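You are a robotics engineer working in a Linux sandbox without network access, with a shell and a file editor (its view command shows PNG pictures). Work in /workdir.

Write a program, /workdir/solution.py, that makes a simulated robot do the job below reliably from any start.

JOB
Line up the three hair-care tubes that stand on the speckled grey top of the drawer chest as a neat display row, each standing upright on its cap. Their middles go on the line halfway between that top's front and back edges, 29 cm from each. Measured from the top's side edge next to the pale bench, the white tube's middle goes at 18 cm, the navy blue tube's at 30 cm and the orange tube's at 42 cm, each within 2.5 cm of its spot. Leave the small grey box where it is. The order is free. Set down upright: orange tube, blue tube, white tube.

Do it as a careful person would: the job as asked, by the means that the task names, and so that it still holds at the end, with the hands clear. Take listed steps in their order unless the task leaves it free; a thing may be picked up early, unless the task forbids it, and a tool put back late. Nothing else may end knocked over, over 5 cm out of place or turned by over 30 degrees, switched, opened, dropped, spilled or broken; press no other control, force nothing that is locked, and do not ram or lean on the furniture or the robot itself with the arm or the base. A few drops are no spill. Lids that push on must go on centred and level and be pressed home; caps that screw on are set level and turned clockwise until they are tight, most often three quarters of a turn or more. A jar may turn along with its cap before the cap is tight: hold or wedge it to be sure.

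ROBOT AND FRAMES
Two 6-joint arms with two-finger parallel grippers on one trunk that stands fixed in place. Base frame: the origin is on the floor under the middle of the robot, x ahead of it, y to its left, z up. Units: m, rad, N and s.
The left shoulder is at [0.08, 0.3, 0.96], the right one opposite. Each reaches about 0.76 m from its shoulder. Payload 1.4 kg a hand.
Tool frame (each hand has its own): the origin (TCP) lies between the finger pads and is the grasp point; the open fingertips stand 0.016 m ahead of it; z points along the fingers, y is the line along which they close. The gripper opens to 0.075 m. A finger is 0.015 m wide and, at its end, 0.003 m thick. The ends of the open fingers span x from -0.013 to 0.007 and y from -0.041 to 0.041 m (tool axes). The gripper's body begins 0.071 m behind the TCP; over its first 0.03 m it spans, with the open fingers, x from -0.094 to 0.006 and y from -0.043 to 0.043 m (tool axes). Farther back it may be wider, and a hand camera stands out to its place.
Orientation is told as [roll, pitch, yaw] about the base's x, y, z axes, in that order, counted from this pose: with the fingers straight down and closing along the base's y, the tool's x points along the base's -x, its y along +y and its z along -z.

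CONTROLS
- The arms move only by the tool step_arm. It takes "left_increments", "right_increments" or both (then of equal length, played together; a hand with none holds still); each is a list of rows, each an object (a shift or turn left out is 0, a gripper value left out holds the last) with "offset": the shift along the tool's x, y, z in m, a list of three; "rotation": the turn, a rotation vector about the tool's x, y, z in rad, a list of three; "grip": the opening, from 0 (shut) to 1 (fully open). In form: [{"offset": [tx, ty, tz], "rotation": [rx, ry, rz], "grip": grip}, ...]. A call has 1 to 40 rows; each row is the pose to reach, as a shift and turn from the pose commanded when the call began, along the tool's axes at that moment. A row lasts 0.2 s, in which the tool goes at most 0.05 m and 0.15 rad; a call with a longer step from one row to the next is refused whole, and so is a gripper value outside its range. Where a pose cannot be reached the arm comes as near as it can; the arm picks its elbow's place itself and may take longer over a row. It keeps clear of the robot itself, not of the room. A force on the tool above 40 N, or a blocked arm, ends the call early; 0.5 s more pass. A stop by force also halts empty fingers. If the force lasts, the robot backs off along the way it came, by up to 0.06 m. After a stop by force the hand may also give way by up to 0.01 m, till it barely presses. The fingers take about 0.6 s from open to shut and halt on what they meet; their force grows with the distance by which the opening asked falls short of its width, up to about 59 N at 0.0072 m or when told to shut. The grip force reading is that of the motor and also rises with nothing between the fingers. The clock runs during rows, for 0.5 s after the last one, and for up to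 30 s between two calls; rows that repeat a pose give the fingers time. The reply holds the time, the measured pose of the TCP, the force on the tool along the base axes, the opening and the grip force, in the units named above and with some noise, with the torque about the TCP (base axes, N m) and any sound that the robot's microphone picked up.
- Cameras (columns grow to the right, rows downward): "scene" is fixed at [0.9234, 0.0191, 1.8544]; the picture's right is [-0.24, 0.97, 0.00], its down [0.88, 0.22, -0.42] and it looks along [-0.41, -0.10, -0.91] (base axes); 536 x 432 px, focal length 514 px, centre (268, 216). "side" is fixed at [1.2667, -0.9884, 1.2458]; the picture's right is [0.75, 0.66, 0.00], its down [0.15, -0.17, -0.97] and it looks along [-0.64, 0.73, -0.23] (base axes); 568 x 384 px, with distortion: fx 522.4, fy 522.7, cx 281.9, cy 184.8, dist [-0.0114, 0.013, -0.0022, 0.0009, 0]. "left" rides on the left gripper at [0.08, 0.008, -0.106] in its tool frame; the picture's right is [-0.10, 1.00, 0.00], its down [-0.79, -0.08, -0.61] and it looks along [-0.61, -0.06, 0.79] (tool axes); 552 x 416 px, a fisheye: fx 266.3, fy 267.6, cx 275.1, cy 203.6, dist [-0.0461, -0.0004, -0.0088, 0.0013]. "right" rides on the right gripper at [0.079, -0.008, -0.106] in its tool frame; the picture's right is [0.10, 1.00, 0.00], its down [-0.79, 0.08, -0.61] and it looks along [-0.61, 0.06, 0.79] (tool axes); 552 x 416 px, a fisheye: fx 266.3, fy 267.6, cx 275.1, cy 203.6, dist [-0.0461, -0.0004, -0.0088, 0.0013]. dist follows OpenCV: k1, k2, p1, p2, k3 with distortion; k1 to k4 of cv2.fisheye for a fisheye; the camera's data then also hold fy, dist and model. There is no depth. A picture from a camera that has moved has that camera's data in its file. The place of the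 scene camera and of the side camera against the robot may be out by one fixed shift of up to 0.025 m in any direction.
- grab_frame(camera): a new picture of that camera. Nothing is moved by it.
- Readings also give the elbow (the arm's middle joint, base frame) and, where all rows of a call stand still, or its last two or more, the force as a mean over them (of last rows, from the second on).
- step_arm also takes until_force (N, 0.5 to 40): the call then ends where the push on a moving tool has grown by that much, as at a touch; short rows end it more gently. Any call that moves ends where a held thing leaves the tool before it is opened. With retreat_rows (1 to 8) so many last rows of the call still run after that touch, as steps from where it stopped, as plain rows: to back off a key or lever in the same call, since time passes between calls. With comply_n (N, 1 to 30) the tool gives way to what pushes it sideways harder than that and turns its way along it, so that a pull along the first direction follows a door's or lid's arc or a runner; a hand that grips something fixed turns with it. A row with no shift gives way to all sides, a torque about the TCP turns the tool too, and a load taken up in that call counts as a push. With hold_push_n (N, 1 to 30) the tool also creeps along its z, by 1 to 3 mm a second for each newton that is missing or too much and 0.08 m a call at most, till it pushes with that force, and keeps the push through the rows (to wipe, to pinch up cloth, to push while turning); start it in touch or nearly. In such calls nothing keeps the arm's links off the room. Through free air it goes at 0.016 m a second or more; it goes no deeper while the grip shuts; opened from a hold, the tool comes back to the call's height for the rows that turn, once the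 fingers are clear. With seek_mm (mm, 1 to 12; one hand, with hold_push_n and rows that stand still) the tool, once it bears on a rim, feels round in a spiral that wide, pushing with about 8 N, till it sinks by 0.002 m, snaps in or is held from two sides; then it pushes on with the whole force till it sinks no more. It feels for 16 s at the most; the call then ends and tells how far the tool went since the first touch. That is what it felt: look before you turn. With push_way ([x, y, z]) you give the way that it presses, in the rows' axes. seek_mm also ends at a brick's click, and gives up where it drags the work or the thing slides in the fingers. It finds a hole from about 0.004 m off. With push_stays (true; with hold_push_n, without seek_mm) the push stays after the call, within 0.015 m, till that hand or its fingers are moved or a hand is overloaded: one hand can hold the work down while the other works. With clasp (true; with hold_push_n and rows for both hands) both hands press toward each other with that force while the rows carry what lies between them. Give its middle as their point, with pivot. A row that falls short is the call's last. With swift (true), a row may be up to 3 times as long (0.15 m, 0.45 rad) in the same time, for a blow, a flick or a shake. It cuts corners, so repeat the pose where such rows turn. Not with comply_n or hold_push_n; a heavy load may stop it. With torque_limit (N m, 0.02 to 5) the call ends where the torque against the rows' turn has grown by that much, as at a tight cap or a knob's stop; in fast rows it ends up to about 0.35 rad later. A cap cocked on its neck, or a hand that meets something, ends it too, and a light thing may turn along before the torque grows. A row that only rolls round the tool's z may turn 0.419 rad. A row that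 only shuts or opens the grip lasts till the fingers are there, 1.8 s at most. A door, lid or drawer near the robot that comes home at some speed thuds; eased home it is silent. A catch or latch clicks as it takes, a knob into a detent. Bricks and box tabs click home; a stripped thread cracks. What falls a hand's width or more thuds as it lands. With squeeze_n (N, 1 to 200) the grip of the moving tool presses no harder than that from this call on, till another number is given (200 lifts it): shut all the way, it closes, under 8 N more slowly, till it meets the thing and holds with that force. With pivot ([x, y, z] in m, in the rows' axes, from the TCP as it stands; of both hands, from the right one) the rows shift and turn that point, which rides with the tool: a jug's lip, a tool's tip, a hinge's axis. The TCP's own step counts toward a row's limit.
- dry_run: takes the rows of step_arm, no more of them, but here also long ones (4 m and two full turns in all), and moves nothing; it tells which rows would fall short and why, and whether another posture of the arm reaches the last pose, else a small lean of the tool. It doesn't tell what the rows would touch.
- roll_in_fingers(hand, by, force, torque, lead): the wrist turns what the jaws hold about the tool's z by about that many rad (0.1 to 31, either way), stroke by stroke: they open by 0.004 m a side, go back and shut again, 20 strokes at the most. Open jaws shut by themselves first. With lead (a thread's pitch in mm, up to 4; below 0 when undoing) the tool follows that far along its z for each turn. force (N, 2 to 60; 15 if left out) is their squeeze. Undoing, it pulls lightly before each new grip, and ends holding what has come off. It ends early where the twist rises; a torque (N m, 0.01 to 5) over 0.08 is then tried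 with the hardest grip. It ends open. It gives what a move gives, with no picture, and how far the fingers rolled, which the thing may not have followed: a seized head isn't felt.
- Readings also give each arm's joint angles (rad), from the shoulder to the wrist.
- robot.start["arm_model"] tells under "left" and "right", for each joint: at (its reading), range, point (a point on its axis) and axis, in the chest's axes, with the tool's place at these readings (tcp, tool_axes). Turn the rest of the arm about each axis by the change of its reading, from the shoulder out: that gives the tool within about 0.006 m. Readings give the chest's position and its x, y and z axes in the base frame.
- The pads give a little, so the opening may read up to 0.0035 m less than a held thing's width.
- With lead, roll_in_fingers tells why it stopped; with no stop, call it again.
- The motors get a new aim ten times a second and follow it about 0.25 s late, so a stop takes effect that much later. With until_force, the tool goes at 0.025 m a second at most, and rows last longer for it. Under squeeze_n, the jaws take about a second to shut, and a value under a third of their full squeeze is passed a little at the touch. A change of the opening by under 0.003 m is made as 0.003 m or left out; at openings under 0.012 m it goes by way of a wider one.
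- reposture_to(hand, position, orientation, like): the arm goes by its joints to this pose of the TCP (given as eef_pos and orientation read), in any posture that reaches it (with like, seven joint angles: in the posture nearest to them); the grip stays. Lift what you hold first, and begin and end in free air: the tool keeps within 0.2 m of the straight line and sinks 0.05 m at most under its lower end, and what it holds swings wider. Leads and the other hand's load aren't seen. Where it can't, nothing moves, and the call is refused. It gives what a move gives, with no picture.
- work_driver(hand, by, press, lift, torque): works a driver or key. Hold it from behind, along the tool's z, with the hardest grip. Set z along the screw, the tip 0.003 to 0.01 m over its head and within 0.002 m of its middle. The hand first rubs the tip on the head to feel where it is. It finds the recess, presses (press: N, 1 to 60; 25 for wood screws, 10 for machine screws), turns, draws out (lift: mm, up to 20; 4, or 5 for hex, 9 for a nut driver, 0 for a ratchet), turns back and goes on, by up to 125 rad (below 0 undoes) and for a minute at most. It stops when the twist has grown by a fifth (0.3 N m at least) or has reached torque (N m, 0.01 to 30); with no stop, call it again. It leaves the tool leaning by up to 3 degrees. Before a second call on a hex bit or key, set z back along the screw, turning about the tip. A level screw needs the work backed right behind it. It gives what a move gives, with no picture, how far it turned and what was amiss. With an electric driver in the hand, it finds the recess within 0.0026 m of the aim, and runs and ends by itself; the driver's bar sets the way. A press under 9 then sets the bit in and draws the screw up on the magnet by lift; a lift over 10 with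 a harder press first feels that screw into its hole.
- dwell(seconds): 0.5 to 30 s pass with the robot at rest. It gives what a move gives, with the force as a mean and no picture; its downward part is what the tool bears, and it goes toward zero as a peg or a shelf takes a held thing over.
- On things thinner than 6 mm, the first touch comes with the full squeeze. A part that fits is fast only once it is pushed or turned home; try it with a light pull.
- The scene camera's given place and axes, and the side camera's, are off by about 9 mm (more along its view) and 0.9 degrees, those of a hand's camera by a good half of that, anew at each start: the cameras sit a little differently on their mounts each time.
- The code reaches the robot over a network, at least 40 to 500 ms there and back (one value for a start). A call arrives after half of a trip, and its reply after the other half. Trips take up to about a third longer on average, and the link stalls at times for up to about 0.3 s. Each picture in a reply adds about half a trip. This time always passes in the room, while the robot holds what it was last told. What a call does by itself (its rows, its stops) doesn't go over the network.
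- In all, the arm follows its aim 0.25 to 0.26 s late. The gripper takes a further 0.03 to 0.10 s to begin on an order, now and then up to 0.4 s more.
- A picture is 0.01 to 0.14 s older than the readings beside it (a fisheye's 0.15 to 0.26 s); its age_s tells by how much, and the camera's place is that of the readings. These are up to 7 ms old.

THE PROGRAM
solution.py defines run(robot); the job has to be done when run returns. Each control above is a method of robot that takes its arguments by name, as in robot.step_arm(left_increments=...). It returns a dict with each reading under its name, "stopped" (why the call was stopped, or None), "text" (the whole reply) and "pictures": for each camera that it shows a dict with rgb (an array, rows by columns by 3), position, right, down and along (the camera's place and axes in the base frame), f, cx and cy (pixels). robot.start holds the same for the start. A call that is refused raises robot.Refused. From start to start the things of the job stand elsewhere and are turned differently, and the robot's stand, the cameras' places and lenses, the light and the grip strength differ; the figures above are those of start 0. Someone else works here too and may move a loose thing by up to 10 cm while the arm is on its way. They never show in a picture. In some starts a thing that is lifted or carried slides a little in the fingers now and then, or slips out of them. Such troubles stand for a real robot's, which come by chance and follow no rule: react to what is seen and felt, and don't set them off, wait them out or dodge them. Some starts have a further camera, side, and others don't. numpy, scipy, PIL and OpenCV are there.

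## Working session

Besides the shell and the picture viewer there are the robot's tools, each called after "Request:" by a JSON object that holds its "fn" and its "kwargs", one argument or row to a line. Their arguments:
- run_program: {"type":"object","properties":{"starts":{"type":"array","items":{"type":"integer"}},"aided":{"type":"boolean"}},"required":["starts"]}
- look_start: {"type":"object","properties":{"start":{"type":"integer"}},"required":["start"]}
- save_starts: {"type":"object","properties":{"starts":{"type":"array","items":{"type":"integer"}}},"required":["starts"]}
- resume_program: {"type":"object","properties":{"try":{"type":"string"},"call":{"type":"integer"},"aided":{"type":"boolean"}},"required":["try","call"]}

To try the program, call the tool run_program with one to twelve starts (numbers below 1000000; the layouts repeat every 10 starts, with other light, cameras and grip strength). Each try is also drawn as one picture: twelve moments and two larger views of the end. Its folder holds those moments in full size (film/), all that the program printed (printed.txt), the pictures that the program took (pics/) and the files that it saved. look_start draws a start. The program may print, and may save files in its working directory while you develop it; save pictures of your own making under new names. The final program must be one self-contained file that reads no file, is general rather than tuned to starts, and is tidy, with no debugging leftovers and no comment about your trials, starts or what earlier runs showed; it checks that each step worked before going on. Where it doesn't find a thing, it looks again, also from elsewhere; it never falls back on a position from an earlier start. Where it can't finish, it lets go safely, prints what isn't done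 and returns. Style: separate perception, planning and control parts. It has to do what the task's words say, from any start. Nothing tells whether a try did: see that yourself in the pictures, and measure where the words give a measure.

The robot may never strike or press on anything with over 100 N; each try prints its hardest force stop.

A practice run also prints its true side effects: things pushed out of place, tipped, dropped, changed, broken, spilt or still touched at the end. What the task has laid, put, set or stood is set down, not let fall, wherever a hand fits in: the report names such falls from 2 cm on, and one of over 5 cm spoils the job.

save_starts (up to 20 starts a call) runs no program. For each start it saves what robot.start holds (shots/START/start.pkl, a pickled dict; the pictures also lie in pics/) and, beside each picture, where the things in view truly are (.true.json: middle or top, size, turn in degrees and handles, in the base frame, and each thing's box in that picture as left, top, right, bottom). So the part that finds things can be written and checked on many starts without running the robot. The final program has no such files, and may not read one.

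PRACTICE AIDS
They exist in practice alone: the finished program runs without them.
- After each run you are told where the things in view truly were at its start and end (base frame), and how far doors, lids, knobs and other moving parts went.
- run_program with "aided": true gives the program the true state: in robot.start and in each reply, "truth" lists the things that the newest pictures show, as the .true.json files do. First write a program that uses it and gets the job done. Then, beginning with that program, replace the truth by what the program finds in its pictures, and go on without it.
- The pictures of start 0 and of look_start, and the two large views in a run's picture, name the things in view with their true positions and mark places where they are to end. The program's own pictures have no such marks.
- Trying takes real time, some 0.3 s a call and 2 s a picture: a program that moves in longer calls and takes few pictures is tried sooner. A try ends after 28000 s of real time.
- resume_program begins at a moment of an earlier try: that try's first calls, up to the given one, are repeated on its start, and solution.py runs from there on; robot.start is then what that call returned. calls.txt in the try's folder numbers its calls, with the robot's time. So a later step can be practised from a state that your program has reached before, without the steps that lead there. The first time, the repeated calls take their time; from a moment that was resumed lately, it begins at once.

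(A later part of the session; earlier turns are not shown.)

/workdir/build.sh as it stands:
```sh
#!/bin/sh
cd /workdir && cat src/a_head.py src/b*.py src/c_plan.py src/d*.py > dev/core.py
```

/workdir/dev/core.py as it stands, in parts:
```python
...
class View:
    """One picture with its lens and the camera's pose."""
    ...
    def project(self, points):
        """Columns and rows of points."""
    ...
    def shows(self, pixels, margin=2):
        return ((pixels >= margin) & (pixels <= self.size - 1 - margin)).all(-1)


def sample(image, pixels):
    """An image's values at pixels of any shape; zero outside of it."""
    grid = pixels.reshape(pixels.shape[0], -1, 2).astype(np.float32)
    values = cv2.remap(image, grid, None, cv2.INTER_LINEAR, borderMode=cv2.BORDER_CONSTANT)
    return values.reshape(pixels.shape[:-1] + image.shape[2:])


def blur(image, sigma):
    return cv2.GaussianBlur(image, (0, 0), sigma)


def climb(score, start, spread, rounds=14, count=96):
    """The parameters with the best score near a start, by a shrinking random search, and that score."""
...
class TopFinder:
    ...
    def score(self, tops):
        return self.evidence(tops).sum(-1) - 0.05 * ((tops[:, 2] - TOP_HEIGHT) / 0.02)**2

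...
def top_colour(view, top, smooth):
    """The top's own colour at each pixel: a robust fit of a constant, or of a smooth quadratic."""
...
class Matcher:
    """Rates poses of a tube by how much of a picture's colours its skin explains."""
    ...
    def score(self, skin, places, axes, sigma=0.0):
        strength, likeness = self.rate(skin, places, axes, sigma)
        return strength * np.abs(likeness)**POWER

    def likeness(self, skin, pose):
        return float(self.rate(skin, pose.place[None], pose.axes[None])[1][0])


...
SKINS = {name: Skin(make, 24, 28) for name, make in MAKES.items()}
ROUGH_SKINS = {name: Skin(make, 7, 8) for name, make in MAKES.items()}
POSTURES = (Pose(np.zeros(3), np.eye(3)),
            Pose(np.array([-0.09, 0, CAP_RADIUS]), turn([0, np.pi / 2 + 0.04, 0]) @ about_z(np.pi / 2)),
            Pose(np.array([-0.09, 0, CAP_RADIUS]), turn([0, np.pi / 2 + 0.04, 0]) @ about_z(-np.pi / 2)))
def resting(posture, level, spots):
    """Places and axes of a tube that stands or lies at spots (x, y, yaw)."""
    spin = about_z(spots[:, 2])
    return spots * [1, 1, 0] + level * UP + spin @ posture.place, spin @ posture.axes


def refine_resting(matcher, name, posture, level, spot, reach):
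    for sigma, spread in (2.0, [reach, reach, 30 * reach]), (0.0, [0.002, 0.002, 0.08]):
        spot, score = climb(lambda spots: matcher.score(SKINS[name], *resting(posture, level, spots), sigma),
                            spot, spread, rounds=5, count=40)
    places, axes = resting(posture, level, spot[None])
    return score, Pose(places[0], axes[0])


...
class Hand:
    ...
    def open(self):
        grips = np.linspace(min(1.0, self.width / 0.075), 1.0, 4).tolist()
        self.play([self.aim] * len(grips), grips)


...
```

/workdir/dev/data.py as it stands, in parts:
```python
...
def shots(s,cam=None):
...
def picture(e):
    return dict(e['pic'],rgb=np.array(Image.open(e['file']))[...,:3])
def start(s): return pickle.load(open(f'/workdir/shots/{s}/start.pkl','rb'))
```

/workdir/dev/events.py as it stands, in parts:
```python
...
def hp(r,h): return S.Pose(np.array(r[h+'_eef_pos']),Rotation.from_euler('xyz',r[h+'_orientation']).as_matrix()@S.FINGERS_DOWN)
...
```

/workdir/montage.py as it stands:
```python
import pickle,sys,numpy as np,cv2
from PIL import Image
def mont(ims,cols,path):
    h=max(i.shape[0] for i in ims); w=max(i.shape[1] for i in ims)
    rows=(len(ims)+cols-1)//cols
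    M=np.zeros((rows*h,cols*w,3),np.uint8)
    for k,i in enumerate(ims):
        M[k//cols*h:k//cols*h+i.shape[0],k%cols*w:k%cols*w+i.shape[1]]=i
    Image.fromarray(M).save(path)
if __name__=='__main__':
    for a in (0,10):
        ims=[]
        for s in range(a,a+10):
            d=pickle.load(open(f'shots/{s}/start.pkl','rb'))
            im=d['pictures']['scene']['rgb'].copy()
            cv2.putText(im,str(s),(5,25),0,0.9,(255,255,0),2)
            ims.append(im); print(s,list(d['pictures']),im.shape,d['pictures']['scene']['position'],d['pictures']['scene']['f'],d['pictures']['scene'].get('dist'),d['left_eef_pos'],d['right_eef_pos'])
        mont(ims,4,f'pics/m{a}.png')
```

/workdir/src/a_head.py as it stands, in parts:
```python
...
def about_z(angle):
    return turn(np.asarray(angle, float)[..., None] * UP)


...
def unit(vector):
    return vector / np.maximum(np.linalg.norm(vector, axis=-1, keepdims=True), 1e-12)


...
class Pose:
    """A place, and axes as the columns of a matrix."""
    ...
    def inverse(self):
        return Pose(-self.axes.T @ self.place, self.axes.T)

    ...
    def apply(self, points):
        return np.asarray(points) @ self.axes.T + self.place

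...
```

```bash
cd /workdir && ./build.sh; cat > dev/v1.py <<'E'
from data import *
import cv2
tops={s:S.Pose(*v) for s,v in pickle.load(open('dev/tops.pkl','rb')).items()}
ims=[]
for s in (1,3,4,8,10,11,18,6):
    e=shots(s,('scene',))[0]; v=S.View(picture(e)); top=tops[s]
    c=v.project(top.apply(e['tubes']['navy'].place-e['top']+[0,0,.09])).astype(int)
    im=np.pad(picture(e)['rgb'],((60,60),(60,60),(0,0)))[c[1]:c[1]+120,c[0]:c[0]+120]
    ims.append(cv2.resize(im,None,fx=2.5,fy=2.5,interpolation=cv2.INTER_CUBIC))
mont(ims,4,'pics/v1.png')
E
python dev/v1.py; ls runs/008_start11; sed -n 1,60p runs/008_start11/trace.txt
```

```text
calls.txt
film
film.png
log.pkl
pics
printed.txt
solution.py
trace.txt
  1    1.5 glide                        l [0.304 0.3   1.034] [0 0 0] w74.9 f0 | orange [500, -94, 0, 0] | navy [520, 36, 0, 0] | white [510, -234, 0, 0]
  2    4.3 glide                        l [0.328 0.301 1.166] [  0 -70   0] w74.9 f0
  3    6.3 glide                        r [ 0.307 -0.3    1.034] [ 0 -1  1] w74.9 f0
  4    9.0 glide                        r [ 0.327 -0.301  1.166] [  0 -70   0] w74.9 f0
  5    9.0 survey<survey                scene
## orange right [[0.5, -0.094, 0.14], [0.595, -0.12, -0.234], [0.62, -0.15, -0.419]] 5.3
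  6   12.8 glide<take                   r [ 0.388 -0.112  1.162] [ -1 -70   9] w74.9 f0
  7   12.8 survey<survey<check_unmoved  scene
  8   16.1 glide<take                   r [ 0.391 -0.109  0.956] [  1 -71   7] w74.9 f0 | box [0.79, -0.044, 0.934]
  9   16.1 survey<survey<check_unmoved  scene
 10   16.1 sight<take                   right
 11   19.2 glide<take                   r [ 0.455 -0.101  0.951] [  0 -70   8] w74.9 f0
 12   19.2 sight<take                   right
 13   21.1 glide<take                   r [ 0.456 -0.1    0.953] [  0 -70   8] w74.9 f0
 14   22.2 glide<settle<take            r [ 0.455 -0.101  0.957] [ -1 -70   8] w74.9 f0
 15   23.3 glide<settle<take            r [ 0.455 -0.1    0.958] [ -1 -70   8] w74.9 f0
 16   25.0 glide<take                   r [ 0.5   -0.093  0.969] [  2 -71   6] w74.9 f0
 17   27.3 shut<take                    r [ 0.5   -0.093  0.968] [  2 -71   6] w55.0 f22 | orange [500, -93, 0, 0]
 18   27.3 sight<carry                  right
 19   29.6 glide<carry                  r [ 0.5   -0.094  0.979] [  0 -70   8] w55.0 f22 | orange [497, -95, 10, 2]
 20   29.6 sight<carry                  right
 21   29.6 survey<survey<carry          scene
 22   32.6 glide<carry                  r [ 0.546 -0.104  0.989] [  0 -71  -2] w55.0 f22 | orange [545, -105, 21, 1]
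 23   34.3 glide<carry                  r [ 0.596 -0.117  0.986] [  1 -71 -13] w55.0 f21 | orange [596, -117, 18, 1]
 24   35.8 glide<carry                  r [ 0.621 -0.145  0.986] [  2 -71 -24] w55.0 f21 | orange [621, -145, 18, 1]
 25   35.8 sight<carry                  right
 26   35.8 survey<survey<carry          scene
 27   38.1 glide<settle<carry           r [ 0.62  -0.149  0.982] [  2 -71 -26] w55.0 f22 | orange [619, -148, 14, 1]
 28   39.7 glide<carry                  r [ 0.621 -0.148  0.968] [  2 -70 -26] w55.0 f22 | orange [619, -148, 0, 1]
 29   41.0 glide<carry                  r [ 0.62  -0.148  0.968] [  2 -70 -26] w55.0 f22 | orange [620, -147, 0, 0]
 30   41.0 sight<carry                  right
 31   43.3 open<carry                   r [ 0.621 -0.148  0.968] [  4 -70 -27] w74.9 f0 | orange [619, -147, 0, 0]
 32   45.6 glide<withdraw               r [ 0.526 -0.107  0.962] [  2 -70 -27] w74.9 f0
 33   47.9 glide<rise<withdraw          r [ 0.518 -0.106  1.167] [  4 -71 -28] w74.9 f0
 34   47.9 survey<survey                scene
## navy left [[0.52, 0.036, -0.559], [0.57, 0.003, -0.527], [0.62, -0.03, -0.559]] 3.4
 35   51.2 glide<rest                   r [ 0.328 -0.299  1.168] [  1 -71  -1] w74.9 f0
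 36   53.3 glide<take                   l [0.423 0.097 1.162] [ -1 -69 -31] w74.9 f0
 37   53.3 survey<survey<check_unmoved  scene
 38   56.7 glide<take                   l [0.427 0.093 0.956] [  0 -70 -31] w74.9 f0
 39   56.7 survey<survey<check_unmoved  scene
 40   56.7 sight<take                   left
 41   59.8 glide<take                   l [0.483 0.059 0.953] [  0 -71 -32] w74.9 f0
 42   59.8 sight<take                   left
 43   61.5 glide<take                   l [0.483 0.06  0.951] [ -1 -70 -32] w74.9 f0
 44   62.6 glide<settle<take            l [0.483 0.059 0.953] [  0 -69 -32] w74.9 f0
 45   63.7 glide<settle<take            l [0.484 0.059 0.96 ] [  0 -70 -32] w74.9 f0
 46   65.5 glide<take                   l [0.52  0.037 0.971] [  0 -71 -32] w74.9 f0
 47   67.4 shut<take                    l [0.52  0.036 0.971] [  0 -71 -32] w59.3 f21
 48   67.4 sight<carry                  left
 49   69.7 glide<carry                  l [0.52  0.037 0.976] [  0 -69 -32] w59.0 f21 | navy [516, 39, 2, 2]
 50   70.8 glide<settle<carry           l [0.521 0.036 0.987] [  0 -71 -32] w59.0 f21 | navy [520, 36, 14, 1]
 51   70.8 sight<carry                  left
 52   70.8 survey<survey<carry          scene
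 53   73.7 glide<carry                  l [0.571 0.005 0.997] [  1 -72 -31] w59.0 f21 | navy [572, 4, 24, 1]
 54   75.5 glide<carry                  l [ 0.622 -0.027  0.991] [  0 -72 -31] w59.0 f21 | navy [620, -29, 18, 0]
 55   75.5 sight<carry                  left
 56   75.5 survey<survey<carry          scene
 57   77.8 glide<settle<carry           l [ 0.62  -0.03   0.986] [ -1 -71 -31] w59.0 f21 | navy [620, -31, 12, 0]
 58   79.3 glide<carry                  l [ 0.622 -0.031  0.973] [  0 -72 -32] w59.0 f21 | navy [621, -31, 0, 0]
```

View /workdir/pics/v1.png

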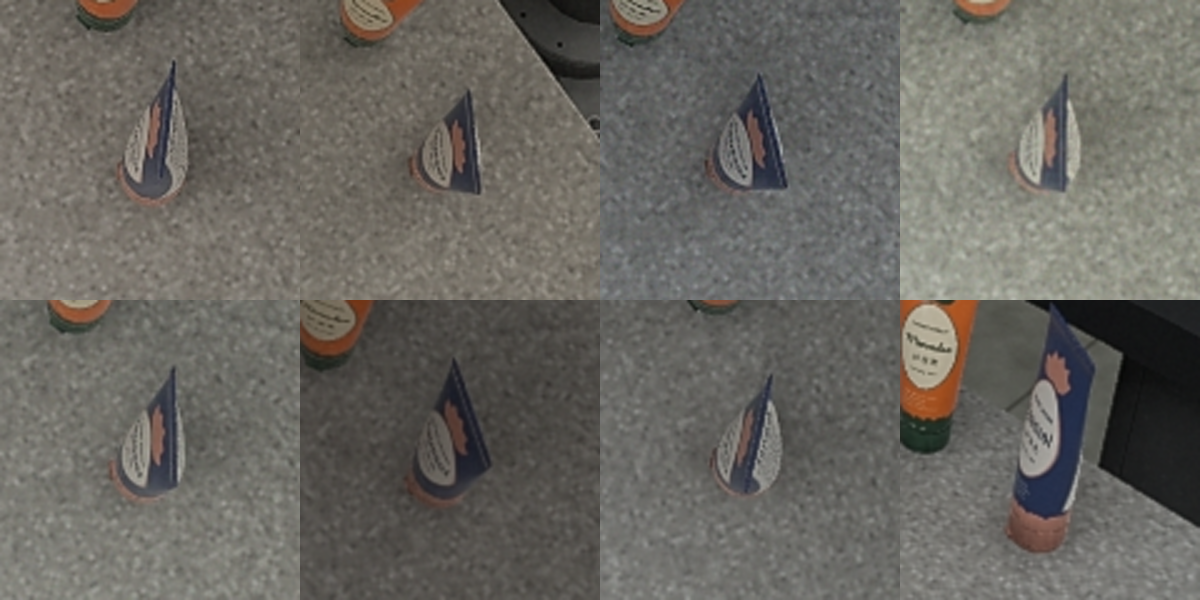

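```bash
cd /workdir && cat > dev/t_scene2.py <<'E'
from data import *
import cv2,time
tops={s:S.Pose(*v) for s,v in pickle.load(open('dev/tops.pkl','rb')).items()}
def search(M,name,top,posture,turns,peaks):
    level,found=top.place[2],[]
    grid = top.apply(np.mgrid[-0.29:0.29:0.012, -0.30:0.30:0.012, :1].reshape(3, -1).T)
    spots = np.vstack([np.c_[grid[:, :2], np.full(len(grid), yaw)] for yaw in np.arange(turns) * 2 * np.pi / turns])
    scores = M.score(S.ROUGH_SKINS[name], *S.resting(posture, level, spots), 2.0)
    for _ in range(peaks):
        spot = spots[scores.argmax()]
        scores[np.linalg.norm(spots[:,:2]-spot[:2],axis=1)<.04]=-np.inf
        near = np.mgrid[-0.012:0.013:0.006, -0.012:0.013:0.006, :2 * np.pi:np.pi / 12].reshape(3, -1).T + spot
        spot = near[M.score(S.SKINS[name], *S.resting(posture, level, near), 2.0).argmax()]
        sc,p=S.refine_resting(M, name, posture, level, spot, 0.005)
        found.append((sc,p,M.likeness(S.SKINS[name],p)))
    return found
for s in map(int,sys.argv[1:]):
  E=shots(s,('scene',)); top=tops[s]
  for e in E[0],E[-1]:
    v=S.View(picture(e)); t=time.time(); M=S.Matcher(v,S.top_colour(v,top,True),.05,.5); o=f'{s:2d} '
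    for n,tt in e['tubes'].items():
        F=search(M,n,top,S.POSTURES[0],8,4); o+=f' | {n[0]} '
        for sc,p,q in F:
            loc=top.inverse()@p; err=np.hypot(*(loc.place-(tt.place-e['top']))[:2])*1e3
            o+=f" {sc:4.1f}/{q*100:2.0f}"+('*' if err<6 else '~' if err<30 else ' ')
    print(o,f'{time.time()-t:.1f}')
E
(python dev/t_scene2.py 0 1 2 3 4 5 6 7 8 9 > /tmp/a.txt &  python dev/t_scene2.py 10 11 12 13 14 15 16 17 18 19 > /tmp/b.txt; wait); cat /tmp/a.txt /tmp/b.txt
```

```text
 0  | o  25.6/92* 20.9/86*  3.5/54  20.9/86* | n  22.6/91*  3.2/58   2.4/48   2.0/46  | w  13.8/90*  9.8/81* 10.5/82*  0.4/34  5.8
 0  | o  22.3/90* 18.4/84* 18.3/84* 18.3/84* | n  19.6/90*  1.5/42   2.4/53   3.1/59  | w   5.8/77*  5.8/77*  0.2/27   0.1/18  6.2
 1  | o  17.9/85* 17.9/85*  9.5/71* 17.0/84* | n   8.1/80*  1.1/38   0.6/34   1.1/38  | w  13.5/89*  7.5/74*  8.0/75*  0.1/15  6.2
 1  | o  17.0/88* 17.0/88* 17.0/88*  1.8/42  | n   7.4/79*  1.0/37   0.3/24   1.6/43  | w   6.5/83*  0.1/16   0.1/15   0.1/21  5.8
 2  | o  24.7/91* 19.7/85*  3.2/51  19.9/85* | n  22.0/89*  2.8/55   2.3/51   0.7/33  | w  13.0/89*  0.8/40   0.7/36   8.0/76* 4.0
 2  | o  22.2/90*  3.3/52  18.6/85*  1.7/43  | n  17.3/89*  1.5/44   0.4/29   0.8/34  | w   5.6/77*  0.3/28   0.3/27   2.6/60* 5.5
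 3  | o  13.8/83* 13.7/83* 13.8/83* 10.8/79* | n   8.8/81*  0.9/41   0.9/38   0.8/36  | w  10.1/90*  0.8/41   0.7/40   0.6/37  5.4
 3  | o  14.6/84* 14.6/84* 13.7/82* 14.6/84* | n   0.8/36   0.5/32   5.2/76*  0.7/33  | w   7.0/92*  0.5/35   0.4/34   0.4/32  4.7
 4  | o  16.2/85*  3.3/55   2.4/48  16.2/85* | n  12.4/86*  1.1/43   1.2/39   0.9/36  | w  12.1/89*  0.5/32   0.7/37   9.4/82* 5.1
 4  | o  14.6/85* 12.5/81*  2.4/48   2.2/47  | n   6.2/79*  1.0/37   1.1/38   1.0/37  | w   6.2/85*  0.3/28   0.4/32   0.3/28  5.6
 5  | o  18.6/88* 10.4/78~ 12.4/78~ 16.1/85* | n  15.6/86*  2.3/54   1.9/52   0.3/25  | w   8.6/83*  7.3/79*  7.0/78*  0.1/18  5.2
 5  | o  16.0/87* 14.2/84*  3.2/56  14.2/83* | n  13.6/87*  1.9/53   1.7/51   0.3/27  | w   4.1/74*  2.5/62*  0.1/24   0.1/15  4.7
 6  | o  32.1/93* 27.5/88* 26.2/88* 22.2/84* | n  29.5/94* 17.0/79*  0.8/30   7.3/63~ | w  17.6/90* 14.5/85* 14.3/84* 13.4/84* 6.2
 6  | o  33.7/93* 28.4/88* 28.4/88* 17.1/81~ | n   6.3/63*  4.4/56   6.3/62*  1.6/44  | w  19.7/91* 16.0/85* 16.1/85*  1.2/45  4.9
 7  | o  16.4/86* 16.4/86* 16.4/86* 16.1/86* | n  17.1/88*  1.8/50   1.1/42   1.1/42  | w   8.5/85*  0.3/31   0.3/29   0.3/31  4.3
 7  | o  13.7/84* 13.7/84*  2.4/50   2.1/49  | n  12.7/87*  1.7/50   1.1/42   1.1/40  | w   2.2/61*  2.0/59*  0.0/16   0.0/ 9  5.7
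 8  | o  14.7/83* 14.7/83*  2.6/49   2.5/49  | n   7.8/80*  0.7/33   0.7/33   0.4/31  | w  10.4/85*  0.7/37   4.2/65*  4.1/63* 5.9
 8  | o  13.7/84*  3.4/54   3.5/55   3.2/54  | n   0.7/33   0.7/33   5.2/76*  0.2/23  | w   2.4/61*  0.6/35   0.6/35   0.6/35  5.3
 9  | o  17.3/87* 16.1/85* 16.0/85* 16.2/85* | n  16.0/88*  1.6/47   1.6/48   1.6/48  | w   8.7/84*  7.5/80*  6.9/78*  0.5/34  4.2
 9  | o  14.5/84* 13.1/83*  3.3/57  14.5/84* | n  14.1/87*  1.7/51   1.6/49   0.2/23  | w   4.2/75*  2.7/63*  0.2/27   0.3/31  4.2
10  | o  19.1/87* 18.0/86*  2.1/45  17.9/85* | n  10.6/84*  0.9/39   0.9/35   0.6/31  | w  12.8/89*  8.7/78*  7.6/75*  0.1/14  6.3
10  | o  16.4/87* 14.8/84*  2.2/45   2.1/44  | n   6.6/79*  0.9/35   0.9/35   0.5/28  | w   6.1/83*  0.0/14   0.1/20   0.2/23  5.6
11  | o  21.3/88*  3.8/55  17.6/84* 19.7/86* | n  15.2/88*  1.3/43   2.4/55~  1.2/40  | w  13.9/89*  9.1/78* 10.9/82*  0.2/24  6.6
11  | o  16.4/86* 14.5/82* 14.5/82*  2.2/46  | n   8.8/81*  1.1/38   0.7/32   0.4/26  | w   5.7/78*  0.2/23   0.0/11   3.0/64* 6.6
12  | o  23.2/90* 14.4/81* 19.2/85*  1.5/41  | n  22.4/90*  2.4/53   2.2/51   0.4/27  | w  12.7/89*  0.7/40   9.7/81*  0.3/23  5.6
12  | o  21.5/89*  3.3/53  18.2/85* 16.1/83* | n  17.7/90*  1.6/46   0.5/30~  0.1/16  | w   4.8/74*  0.2/20   0.2/27   2.3/58* 4.8
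13  | o  23.4/89* 20.6/86* 16.8/83*  2.9/52  | n  21.9/91*  0.4/27   2.1/47   2.1/49  | w  13.2/88* 10.5/81*  9.4/79*  0.3/23  4.7
13  | o  19.5/87* 17.4/84*  3.4/55   3.7/56  | n  16.2/89*  1.5/46   2.8/58   1.0/37  | w   5.5/76*  5.5/76*  0.2/19   0.1/23  5.6
14  | o  27.0/90* 19.4/81*  4.3/55  20.5/83* | n  20.8/90*  2.1/48   0.4/27   3.5/58  | w  14.3/87*  1.0/39   0.8/36   0.7/38  6.1
14  | o  23.1/89* 19.6/84*  2.6/47   2.3/46  | n  13.0/84*  0.5/30   0.6/34   0.6/32  | w   9.6/86*  0.8/37   0.6/33   0.7/35  5.5
15  | o  19.9/88* 18.4/86*  3.8/55  16.1/82* | n  17.9/88*  1.9/49   2.0/48   1.2/42  | w  11.4/89*  9.1/82*  7.9/79*  0.4/31  5.3
15  | o  15.0/84* 15.0/84* 14.6/84*  0.5/32  | n  13.3/86*  1.7/49   1.9/53   0.4/29  | w   3.8/72*  1.8/56*  0.2/24   0.2/24  5.0
16  | o  15.9/89*  2.7/55  13.6/85* 12.2/83* | n  13.7/87*  1.3/48   1.3/48   1.3/47  | w   6.5/81*  6.2/80*  0.9/44   0.7/41  7.0
16  | o  10.6/83* 10.6/83*  2.2/53   2.0/51  | n   7.0/77*  1.7/54   1.2/45   0.6/37  | w   2.7/70*  0.9/44   0.6/39   0.8/43  5.0
17  | o  22.3/87* 14.3/80* 19.5/84*  3.3/53  | n  20.1/87*  2.7/54   0.5/28   1.7/46  | w  12.2/88*  1.2/43   1.2/43   0.9/40  4.3
17  | o  19.0/87* 17.3/84*  3.0/52   2.8/50  | n  14.1/85*  0.9/38   0.5/30   0.9/35  | w   4.7/73*  0.8/38   0.8/38   0.7/37  5.0
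18  | o  15.8/84* 15.8/84* 15.8/84*  2.4/48  | n   1.2/40   6.7/78*  1.2/40   1.4/41  | w  13.0/90*  5.3/68*  5.3/67*  0.5/33  5.2
18  | o  15.2/86* 15.2/86* 13.1/82*  2.4/48  | n   1.2/39   1.6/43   6.9/82*  1.2/39  | w   3.3/68*  0.3/29   0.1/14   0.3/29  5.7
19  | o  26.2/90* 22.3/85* 14.7/78* 20.8/84* | n  20.1/89*  2.1/49   0.2/23   3.1/56  | w  14.9/89*  1.1/41  12.0/83* 12.0/83* 5.6
19  | o  20.4/85* 20.4/85* 20.4/85*  1.8/43  | n  15.6/87*  0.9/38   0.3/26   0.7/33  | w   9.0/86*  0.8/37   0.7/36   0.4/28  3.1
```

```bash
cd /workdir && cat > dev/v2.py <<'E'
from data import *
import cv2
tops={s:S.Pose(*v) for s,v in pickle.load(open('dev/tops.pkl','rb')).items()}
ims=[]
for s in range(20):
    e=shots(s,('scene',))[0]; v=S.View(picture(e)); top=tops[s]; b=e['box']
    if s==0: print(b)
    rel=S.blur(v.rgb,.6)/S.top_colour(v,top,True)
    P=top@S.Pose(np.array(b['centre'])-e['top'],S.about_z(np.radians(b['yaw'])))
    h=np.array(b['size'])/2; o=f"{s:2d} {np.round(P.place-top.place,2)[:2]} {b['yaw']:4.0f} "
    for ax,sg in (2,1),(0,1),(0,-1),(1,1),(1,-1):
        n=np.eye(3)[ax]*sg; g=np.random.default_rng(0).uniform(-.7,.7,(200,3))*h; g[:,ax]=sg*h[ax]
        if (P.axes@n)@S.unit(v.pose.place-P.apply(g[0]))>.25:
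            px=v.project(P.apply(g)); o+=f" {ax}{'+' if sg>0 else '-'} {np.median(S.sample(rel,px),0).round(2)} {v.shows(px).mean():.1f}"
    print(o)
    c=v.project(P.place).astype(int)
    im=np.pad(picture(e)['rgb'],((50,150),(50,150),(0,0)))[c[1]:c[1]+100,c[0]:c[0]+100]
    ims.append(cv2.resize(im,None,fx=1.5,fy=1.5,interpolation=cv2.INTER_CUBIC))
mont(ims,7,'pics/v1.png')
E
python dev/v2.py
```

```text
{'name': 'grey hair balm box', 'centre': [0.79, 0.032, 0.934], 'size': [0.066, 0.04, 0.128], 'yaw': 90.0, 'tilt': 0, 'foot_top_z': [0.87, 0.998]}
 0 [0.17 0.01]   90  2+ [0.93 1.   1.06] 1.0
 1 [ 0.17 -0.01]   90  2+ [0.94 1.   1.05] 1.0
 2 [0.17 0.16]   90  2+ [0.91 0.97 1.03] 1.0
 3 [0.1  0.05]   90  2+ [1.2  1.25 1.31] 1.0
 4 [ 0.17 -0.01]   90  2+ [1.13 1.18 1.23] 1.0
 5 [0.1  0.05]   90  2+ [0.9  0.97 1.03] 1.0
 6 [0.07 0.05]   90  2+ [0.94 1.01 1.09] 1.0 0+ [0.72 0.77 0.81] 1.0 1- [0.69 0.74 0.78] 1.0
 7 [0.17 0.16]   90  2+ [0.9  0.96 1.  ] 1.0
 8 [ 0.17 -0.06]   90  2+ [1.15 1.19 1.25] 1.0
 9 [ 0.17 -0.01]   90  2+ [0.92 0.98 1.04] 1.0
10 [0.17 0.01]   90  2+ [1.05 1.11 1.16] 1.0
11 [ 0.17 -0.01]   90  2+ [0.87 0.95 1.01] 1.0
12 [0.17 0.16]   90  2+ [0.91 0.97 1.03] 1.0
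13 [0.1  0.05]   90  2+ [0.9  0.97 1.03] 1.0
14 [ 0.17 -0.01]   90  2+ [0.94 1.   1.06] 1.0
15 [0.1  0.05]   90  2+ [0.91 0.98 1.04] 1.0
16 [0.08 0.05]   90  2+ [0.89 0.97 1.02] 1.0
17 [0.17 0.16]   90  2+ [0.91 0.98 1.04] 1.0
18 [ 0.17 -0.05]   90  2+ [1.15 1.19 1.24] 1.0
19 [ 0.17 -0.01]   90  2+ [0.91 0.98 1.03] 1.0
```

View /workdir/pics/v1.png

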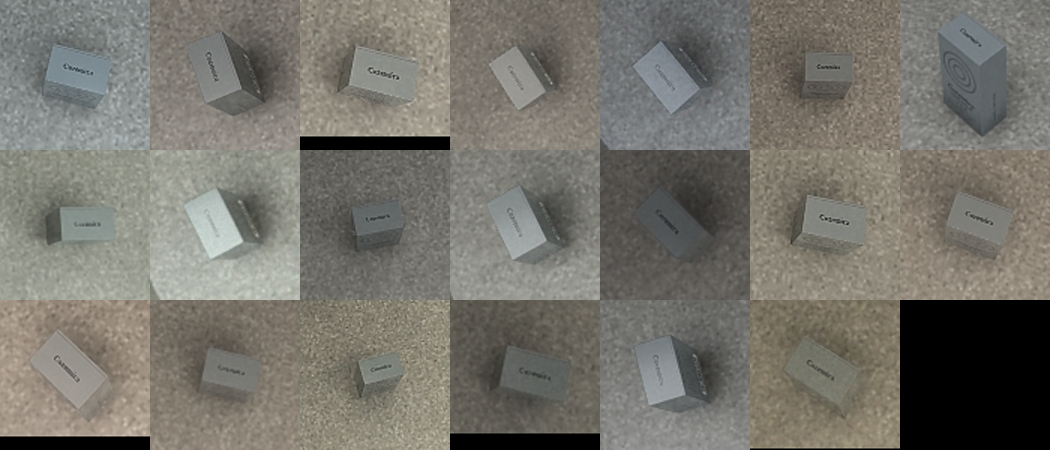

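```bash
cd /workdir && cat > dev/v3.py <<'E'
from data import *
import cv2
ims=[]
for s,k in (11,0),(13,1),(16,2):
    E=[e for e in shots(s,('left','right'))]
    for e in E[6*k:6*k+3]:
        ims.append(cv2.resize(picture(e)['rgb'][::-1,::-1],None,fx=.75,fy=.75,interpolation=cv2.INTER_AREA))
mont(ims,3,'pics/v1.png')
E
python dev/v3.py
```

```text
(no output)
```

View /workdir/pics/v1.png

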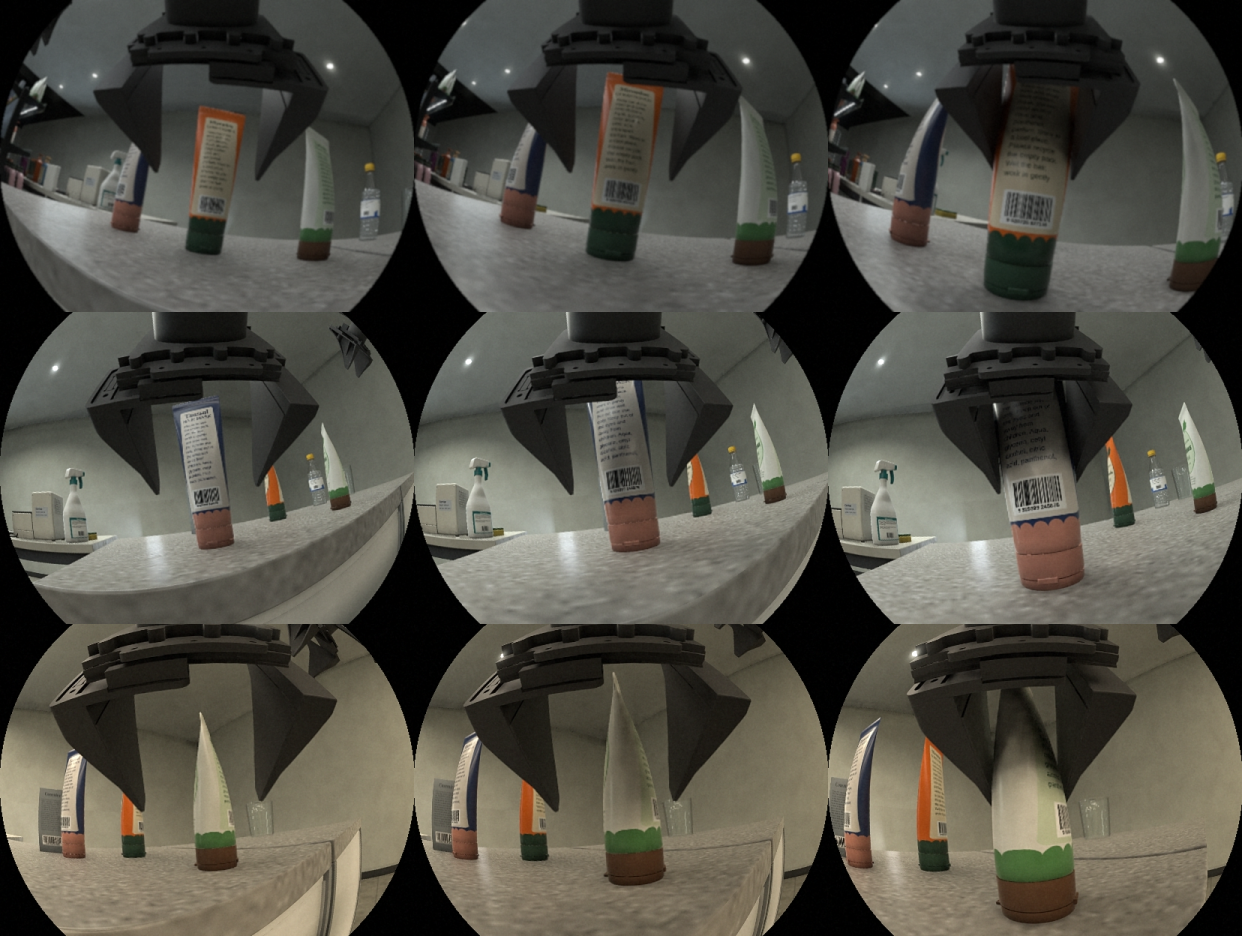

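```bash
cd /workdir && cat > dev/v4.py <<'E'
from data import *
import cv2
# average picture of the fingers, warped into a nominal camera looking at the TCP
ims=[]
for s,k in (11,0),(13,1),(16,2),(4,1):
    e=[e for e in shots(s,('left','right'))][6*k]
    v=S.View(picture(e)); H=hp(e['reading'],e['cam']); im=np.clip((picture(e)['rgb']/255.)**.55*300,0,255).astype(np.uint8)
    im=cv2.resize(im,None,fx=2,fy=2,interpolation=cv2.INTER_CUBIC)
    for sg in 1,-1:
        for pl,col in ([(.007,.0375,.016),(.007,.0405,.016),(.008,.0437,-.015),(.008,.0605,-.055),(.008,.0607,-.068)],(255,0,0)),([(.007,.0375,.016),(.007,.0375,-.068)],(0,255,0)),([(.007,.0375,.016),(-.013,.0375,.016),(-.02,.0375,-.02),(-.074,.0375,-.06)],(0,0,255)):
            pl=np.array(pl)*[1,sg,1]; pts=np.vstack([np.linspace(a,b,6) for a,b in zip(pl[:-1],pl[1:])])
            cv2.polylines(im,[((v.project(H.apply(pts))+.5)*2).astype(np.int32)],False,col,1)
    ims.append(cv2.resize(im[::-1,::-1][:560,130:-130],None,fx=.72,fy=.72,interpolation=cv2.INTER_AREA))
mont(ims,2,'pics/v1.png')
E
python dev/v4.py
```

```text
(no output)
```

View /workdir/pics/v1.png

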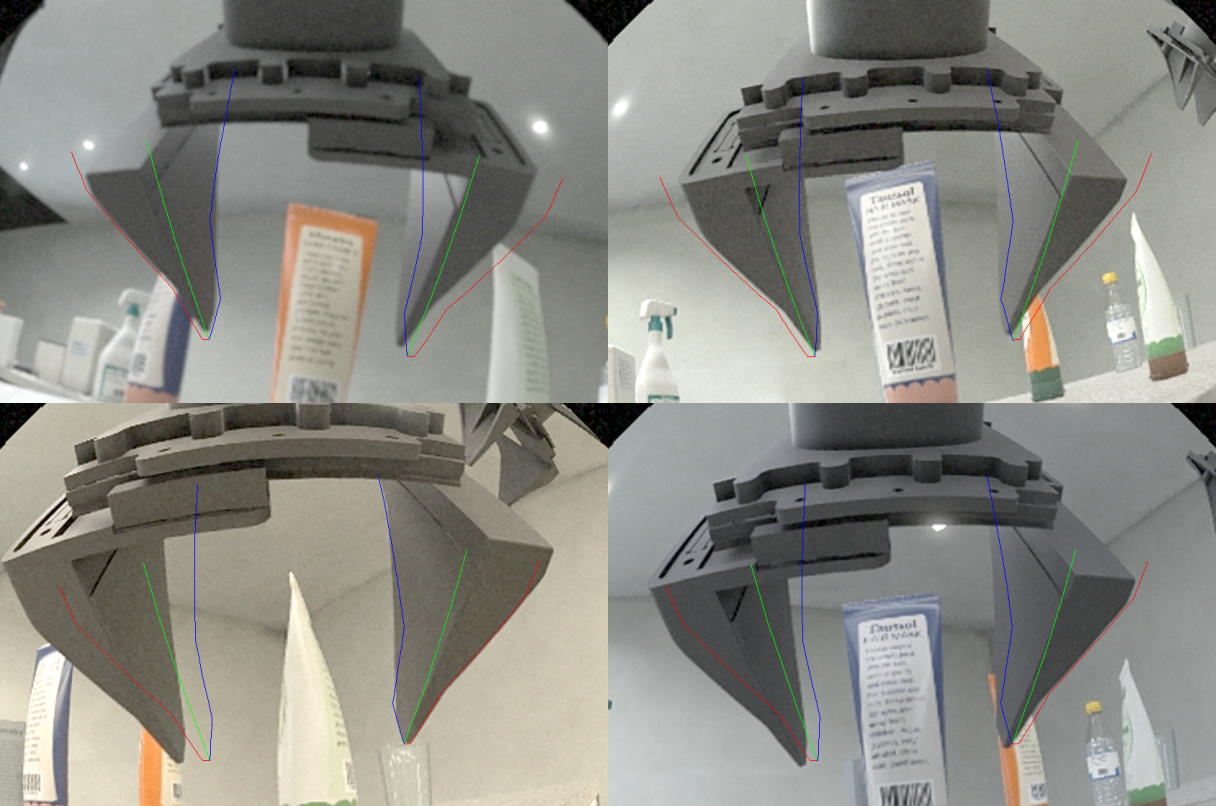

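```bash
cd /workdir && cat > dev/fing.py <<'E'
from data import *
import cv2
from scipy.optimize import minimize
D=[]
for s in range(20):
    E=shots(s,('left','right')); st=start(s)
    for side in 'left','right':
        e=next((e for e in E if e['cam']==side),None)
        if e is None: continue
        v=S.View(picture(e)); H=hp(e['reading'],side); v.pose=H.inverse()@v.pose
        m0=hp(st,side).inverse()@S.View(st['pictures'][side]).pose
        D.append((s,side,v,np.log(S.blur(v.rgb.mean(-1),.8)+8),np.abs(m0.place-v.pose.place).max()))
print(len(D),max(d[4] for d in D))
def model(q):
    outer=np.array([(.007,q[0],.013),(.007,q[1],-.015),(.007,q[2],-.048),(.007,q[3],-.062)]); inner=np.array([(q[4],.0375,.013),(q[5],.0375,-.03)])
    def line(pl,n): return np.vstack([np.linspace(a,b,n,endpoint=False) for a,b in zip(pl[:-1],pl[1:])])
    o,i=line(outer,8),line(inner,20); P=np.vstack([o,i]); N=np.r_[np.ones(len(o)),-np.ones(len(i))][:,None]*[0,1,0]
    return np.vstack([P,P*[1,-1,1]]),np.vstack([N,N*[1,-1,1]])
def sc(d,P,N,sh,g):
    v,L=d[2],d[3]; p=P+sh[:,None]
    return np.tanh((S.sample(L,v.project(p+g*N))-S.sample(L,v.project(p-g*N)))/.5).mean(-1)
q=np.array([.0405,.0437,.057,.0607,-.005,-.04])
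for it in range(4):
    P,N=model(q); SH=[]
    for d in D:
        x,_=S.climb(lambda sh:sc(d,P,N,sh,.003)-.01*((sh/.004)**2).sum(-1),np.zeros(3),[.004]*3,8,64)
        x,f=S.climb(lambda sh:sc(d,P,N,sh,.0007),x,[.001]*3,8,64); SH.append((*x,f))
    SH=np.array(SH); m=SH[:,:3].mean(0); print('mean',m*1e3,'sd',SH[:,:3].std(0)*1e3,'fit',SH[:,3].mean().round(2),SH[:,3].min().round(2))
    def tot(qs): return np.array([np.mean([sc(d,*model(q),x[None,:3],.0007)[0] for d,x in zip(D,SH)]) for q in qs])
    q,f=S.climb(tot,q,[.001,.001,.001,.001,.004,.008],6,40); print(q*1e3,f)
print((SH*[1e3,1e3,1e3,1]).round(1)[:12])
ims=[]
for k in 3,10,22,31:
    d=D[k]; v=d[2]; im=cv2.resize(np.clip((v.rgb/255.)**.55*300,0,255).astype(np.uint8),None,fx=2,fy=2,interpolation=cv2.INTER_CUBIC)
    for p in (v.project(model(q)[0]+SH[k,:3])+.5)*2: cv2.circle(im,tuple(p.round().astype(int)),2,(255,0,0),-1)
    ims.append(cv2.resize(im[::-1,::-1][60:560,130:-130],None,fx=.6,fy=.6,interpolation=cv2.INTER_AREA))
mont(ims,2,'pics/v1.png')
E
time python dev/fing.py
```

```text
32 0.0023730196834370193
mean [1.142 0.518 1.755] sd [4.346 3.374 4.92 ] fit 0.59 0.46
[ 38.831  43.342  57.401  60.89   -6.132 -37.857] 0.6453561782836914
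mean [1.231 0.462 1.652] sd [4.343 3.373 4.81 ] fit 0.65 0.5
[ 38.696  43.304  57.41   61.169  -5.876 -37.542] 0.6500304341316223
mean [1.164 0.455 1.811] sd [4.372 3.367 4.945] fit 0.65 0.5
[ 38.85   43.31   57.386  61.343  -6.369 -37.218] 0.6519647836685181
mean [1.139 0.452 1.808] sd [4.35  3.37  4.892] fit 0.65 0.5
[ 38.778  43.326  57.361  61.403  -6.204 -37.03 ] 0.6517386436462402
[[ 1.8 -1.2 -2.8  0.6]
 [ 2.5  5.  -2.8  0.6]
 [-2.1  1.2  3.6  0.7]
 [ 4.6  5.4  3.   0.7]
 [ 7.6  2.1 -4.7  0.6]
 [-1.8 -2.3  2.7  0.7]
 [-4.4  1.7  3.3  0.7]
 [ 3.7  4.3  1.4  0.7]
 [-1.6  0.1  2.   0.6]
 [ 2.4  0.8  4.1  0.7]
 [ 4.7  3.2 -4.   0.6]
 [-1.9 -7.9 11.7  0.6]]
real	0m10.234s
user	0m9.920s
sys	0m0.349s
```

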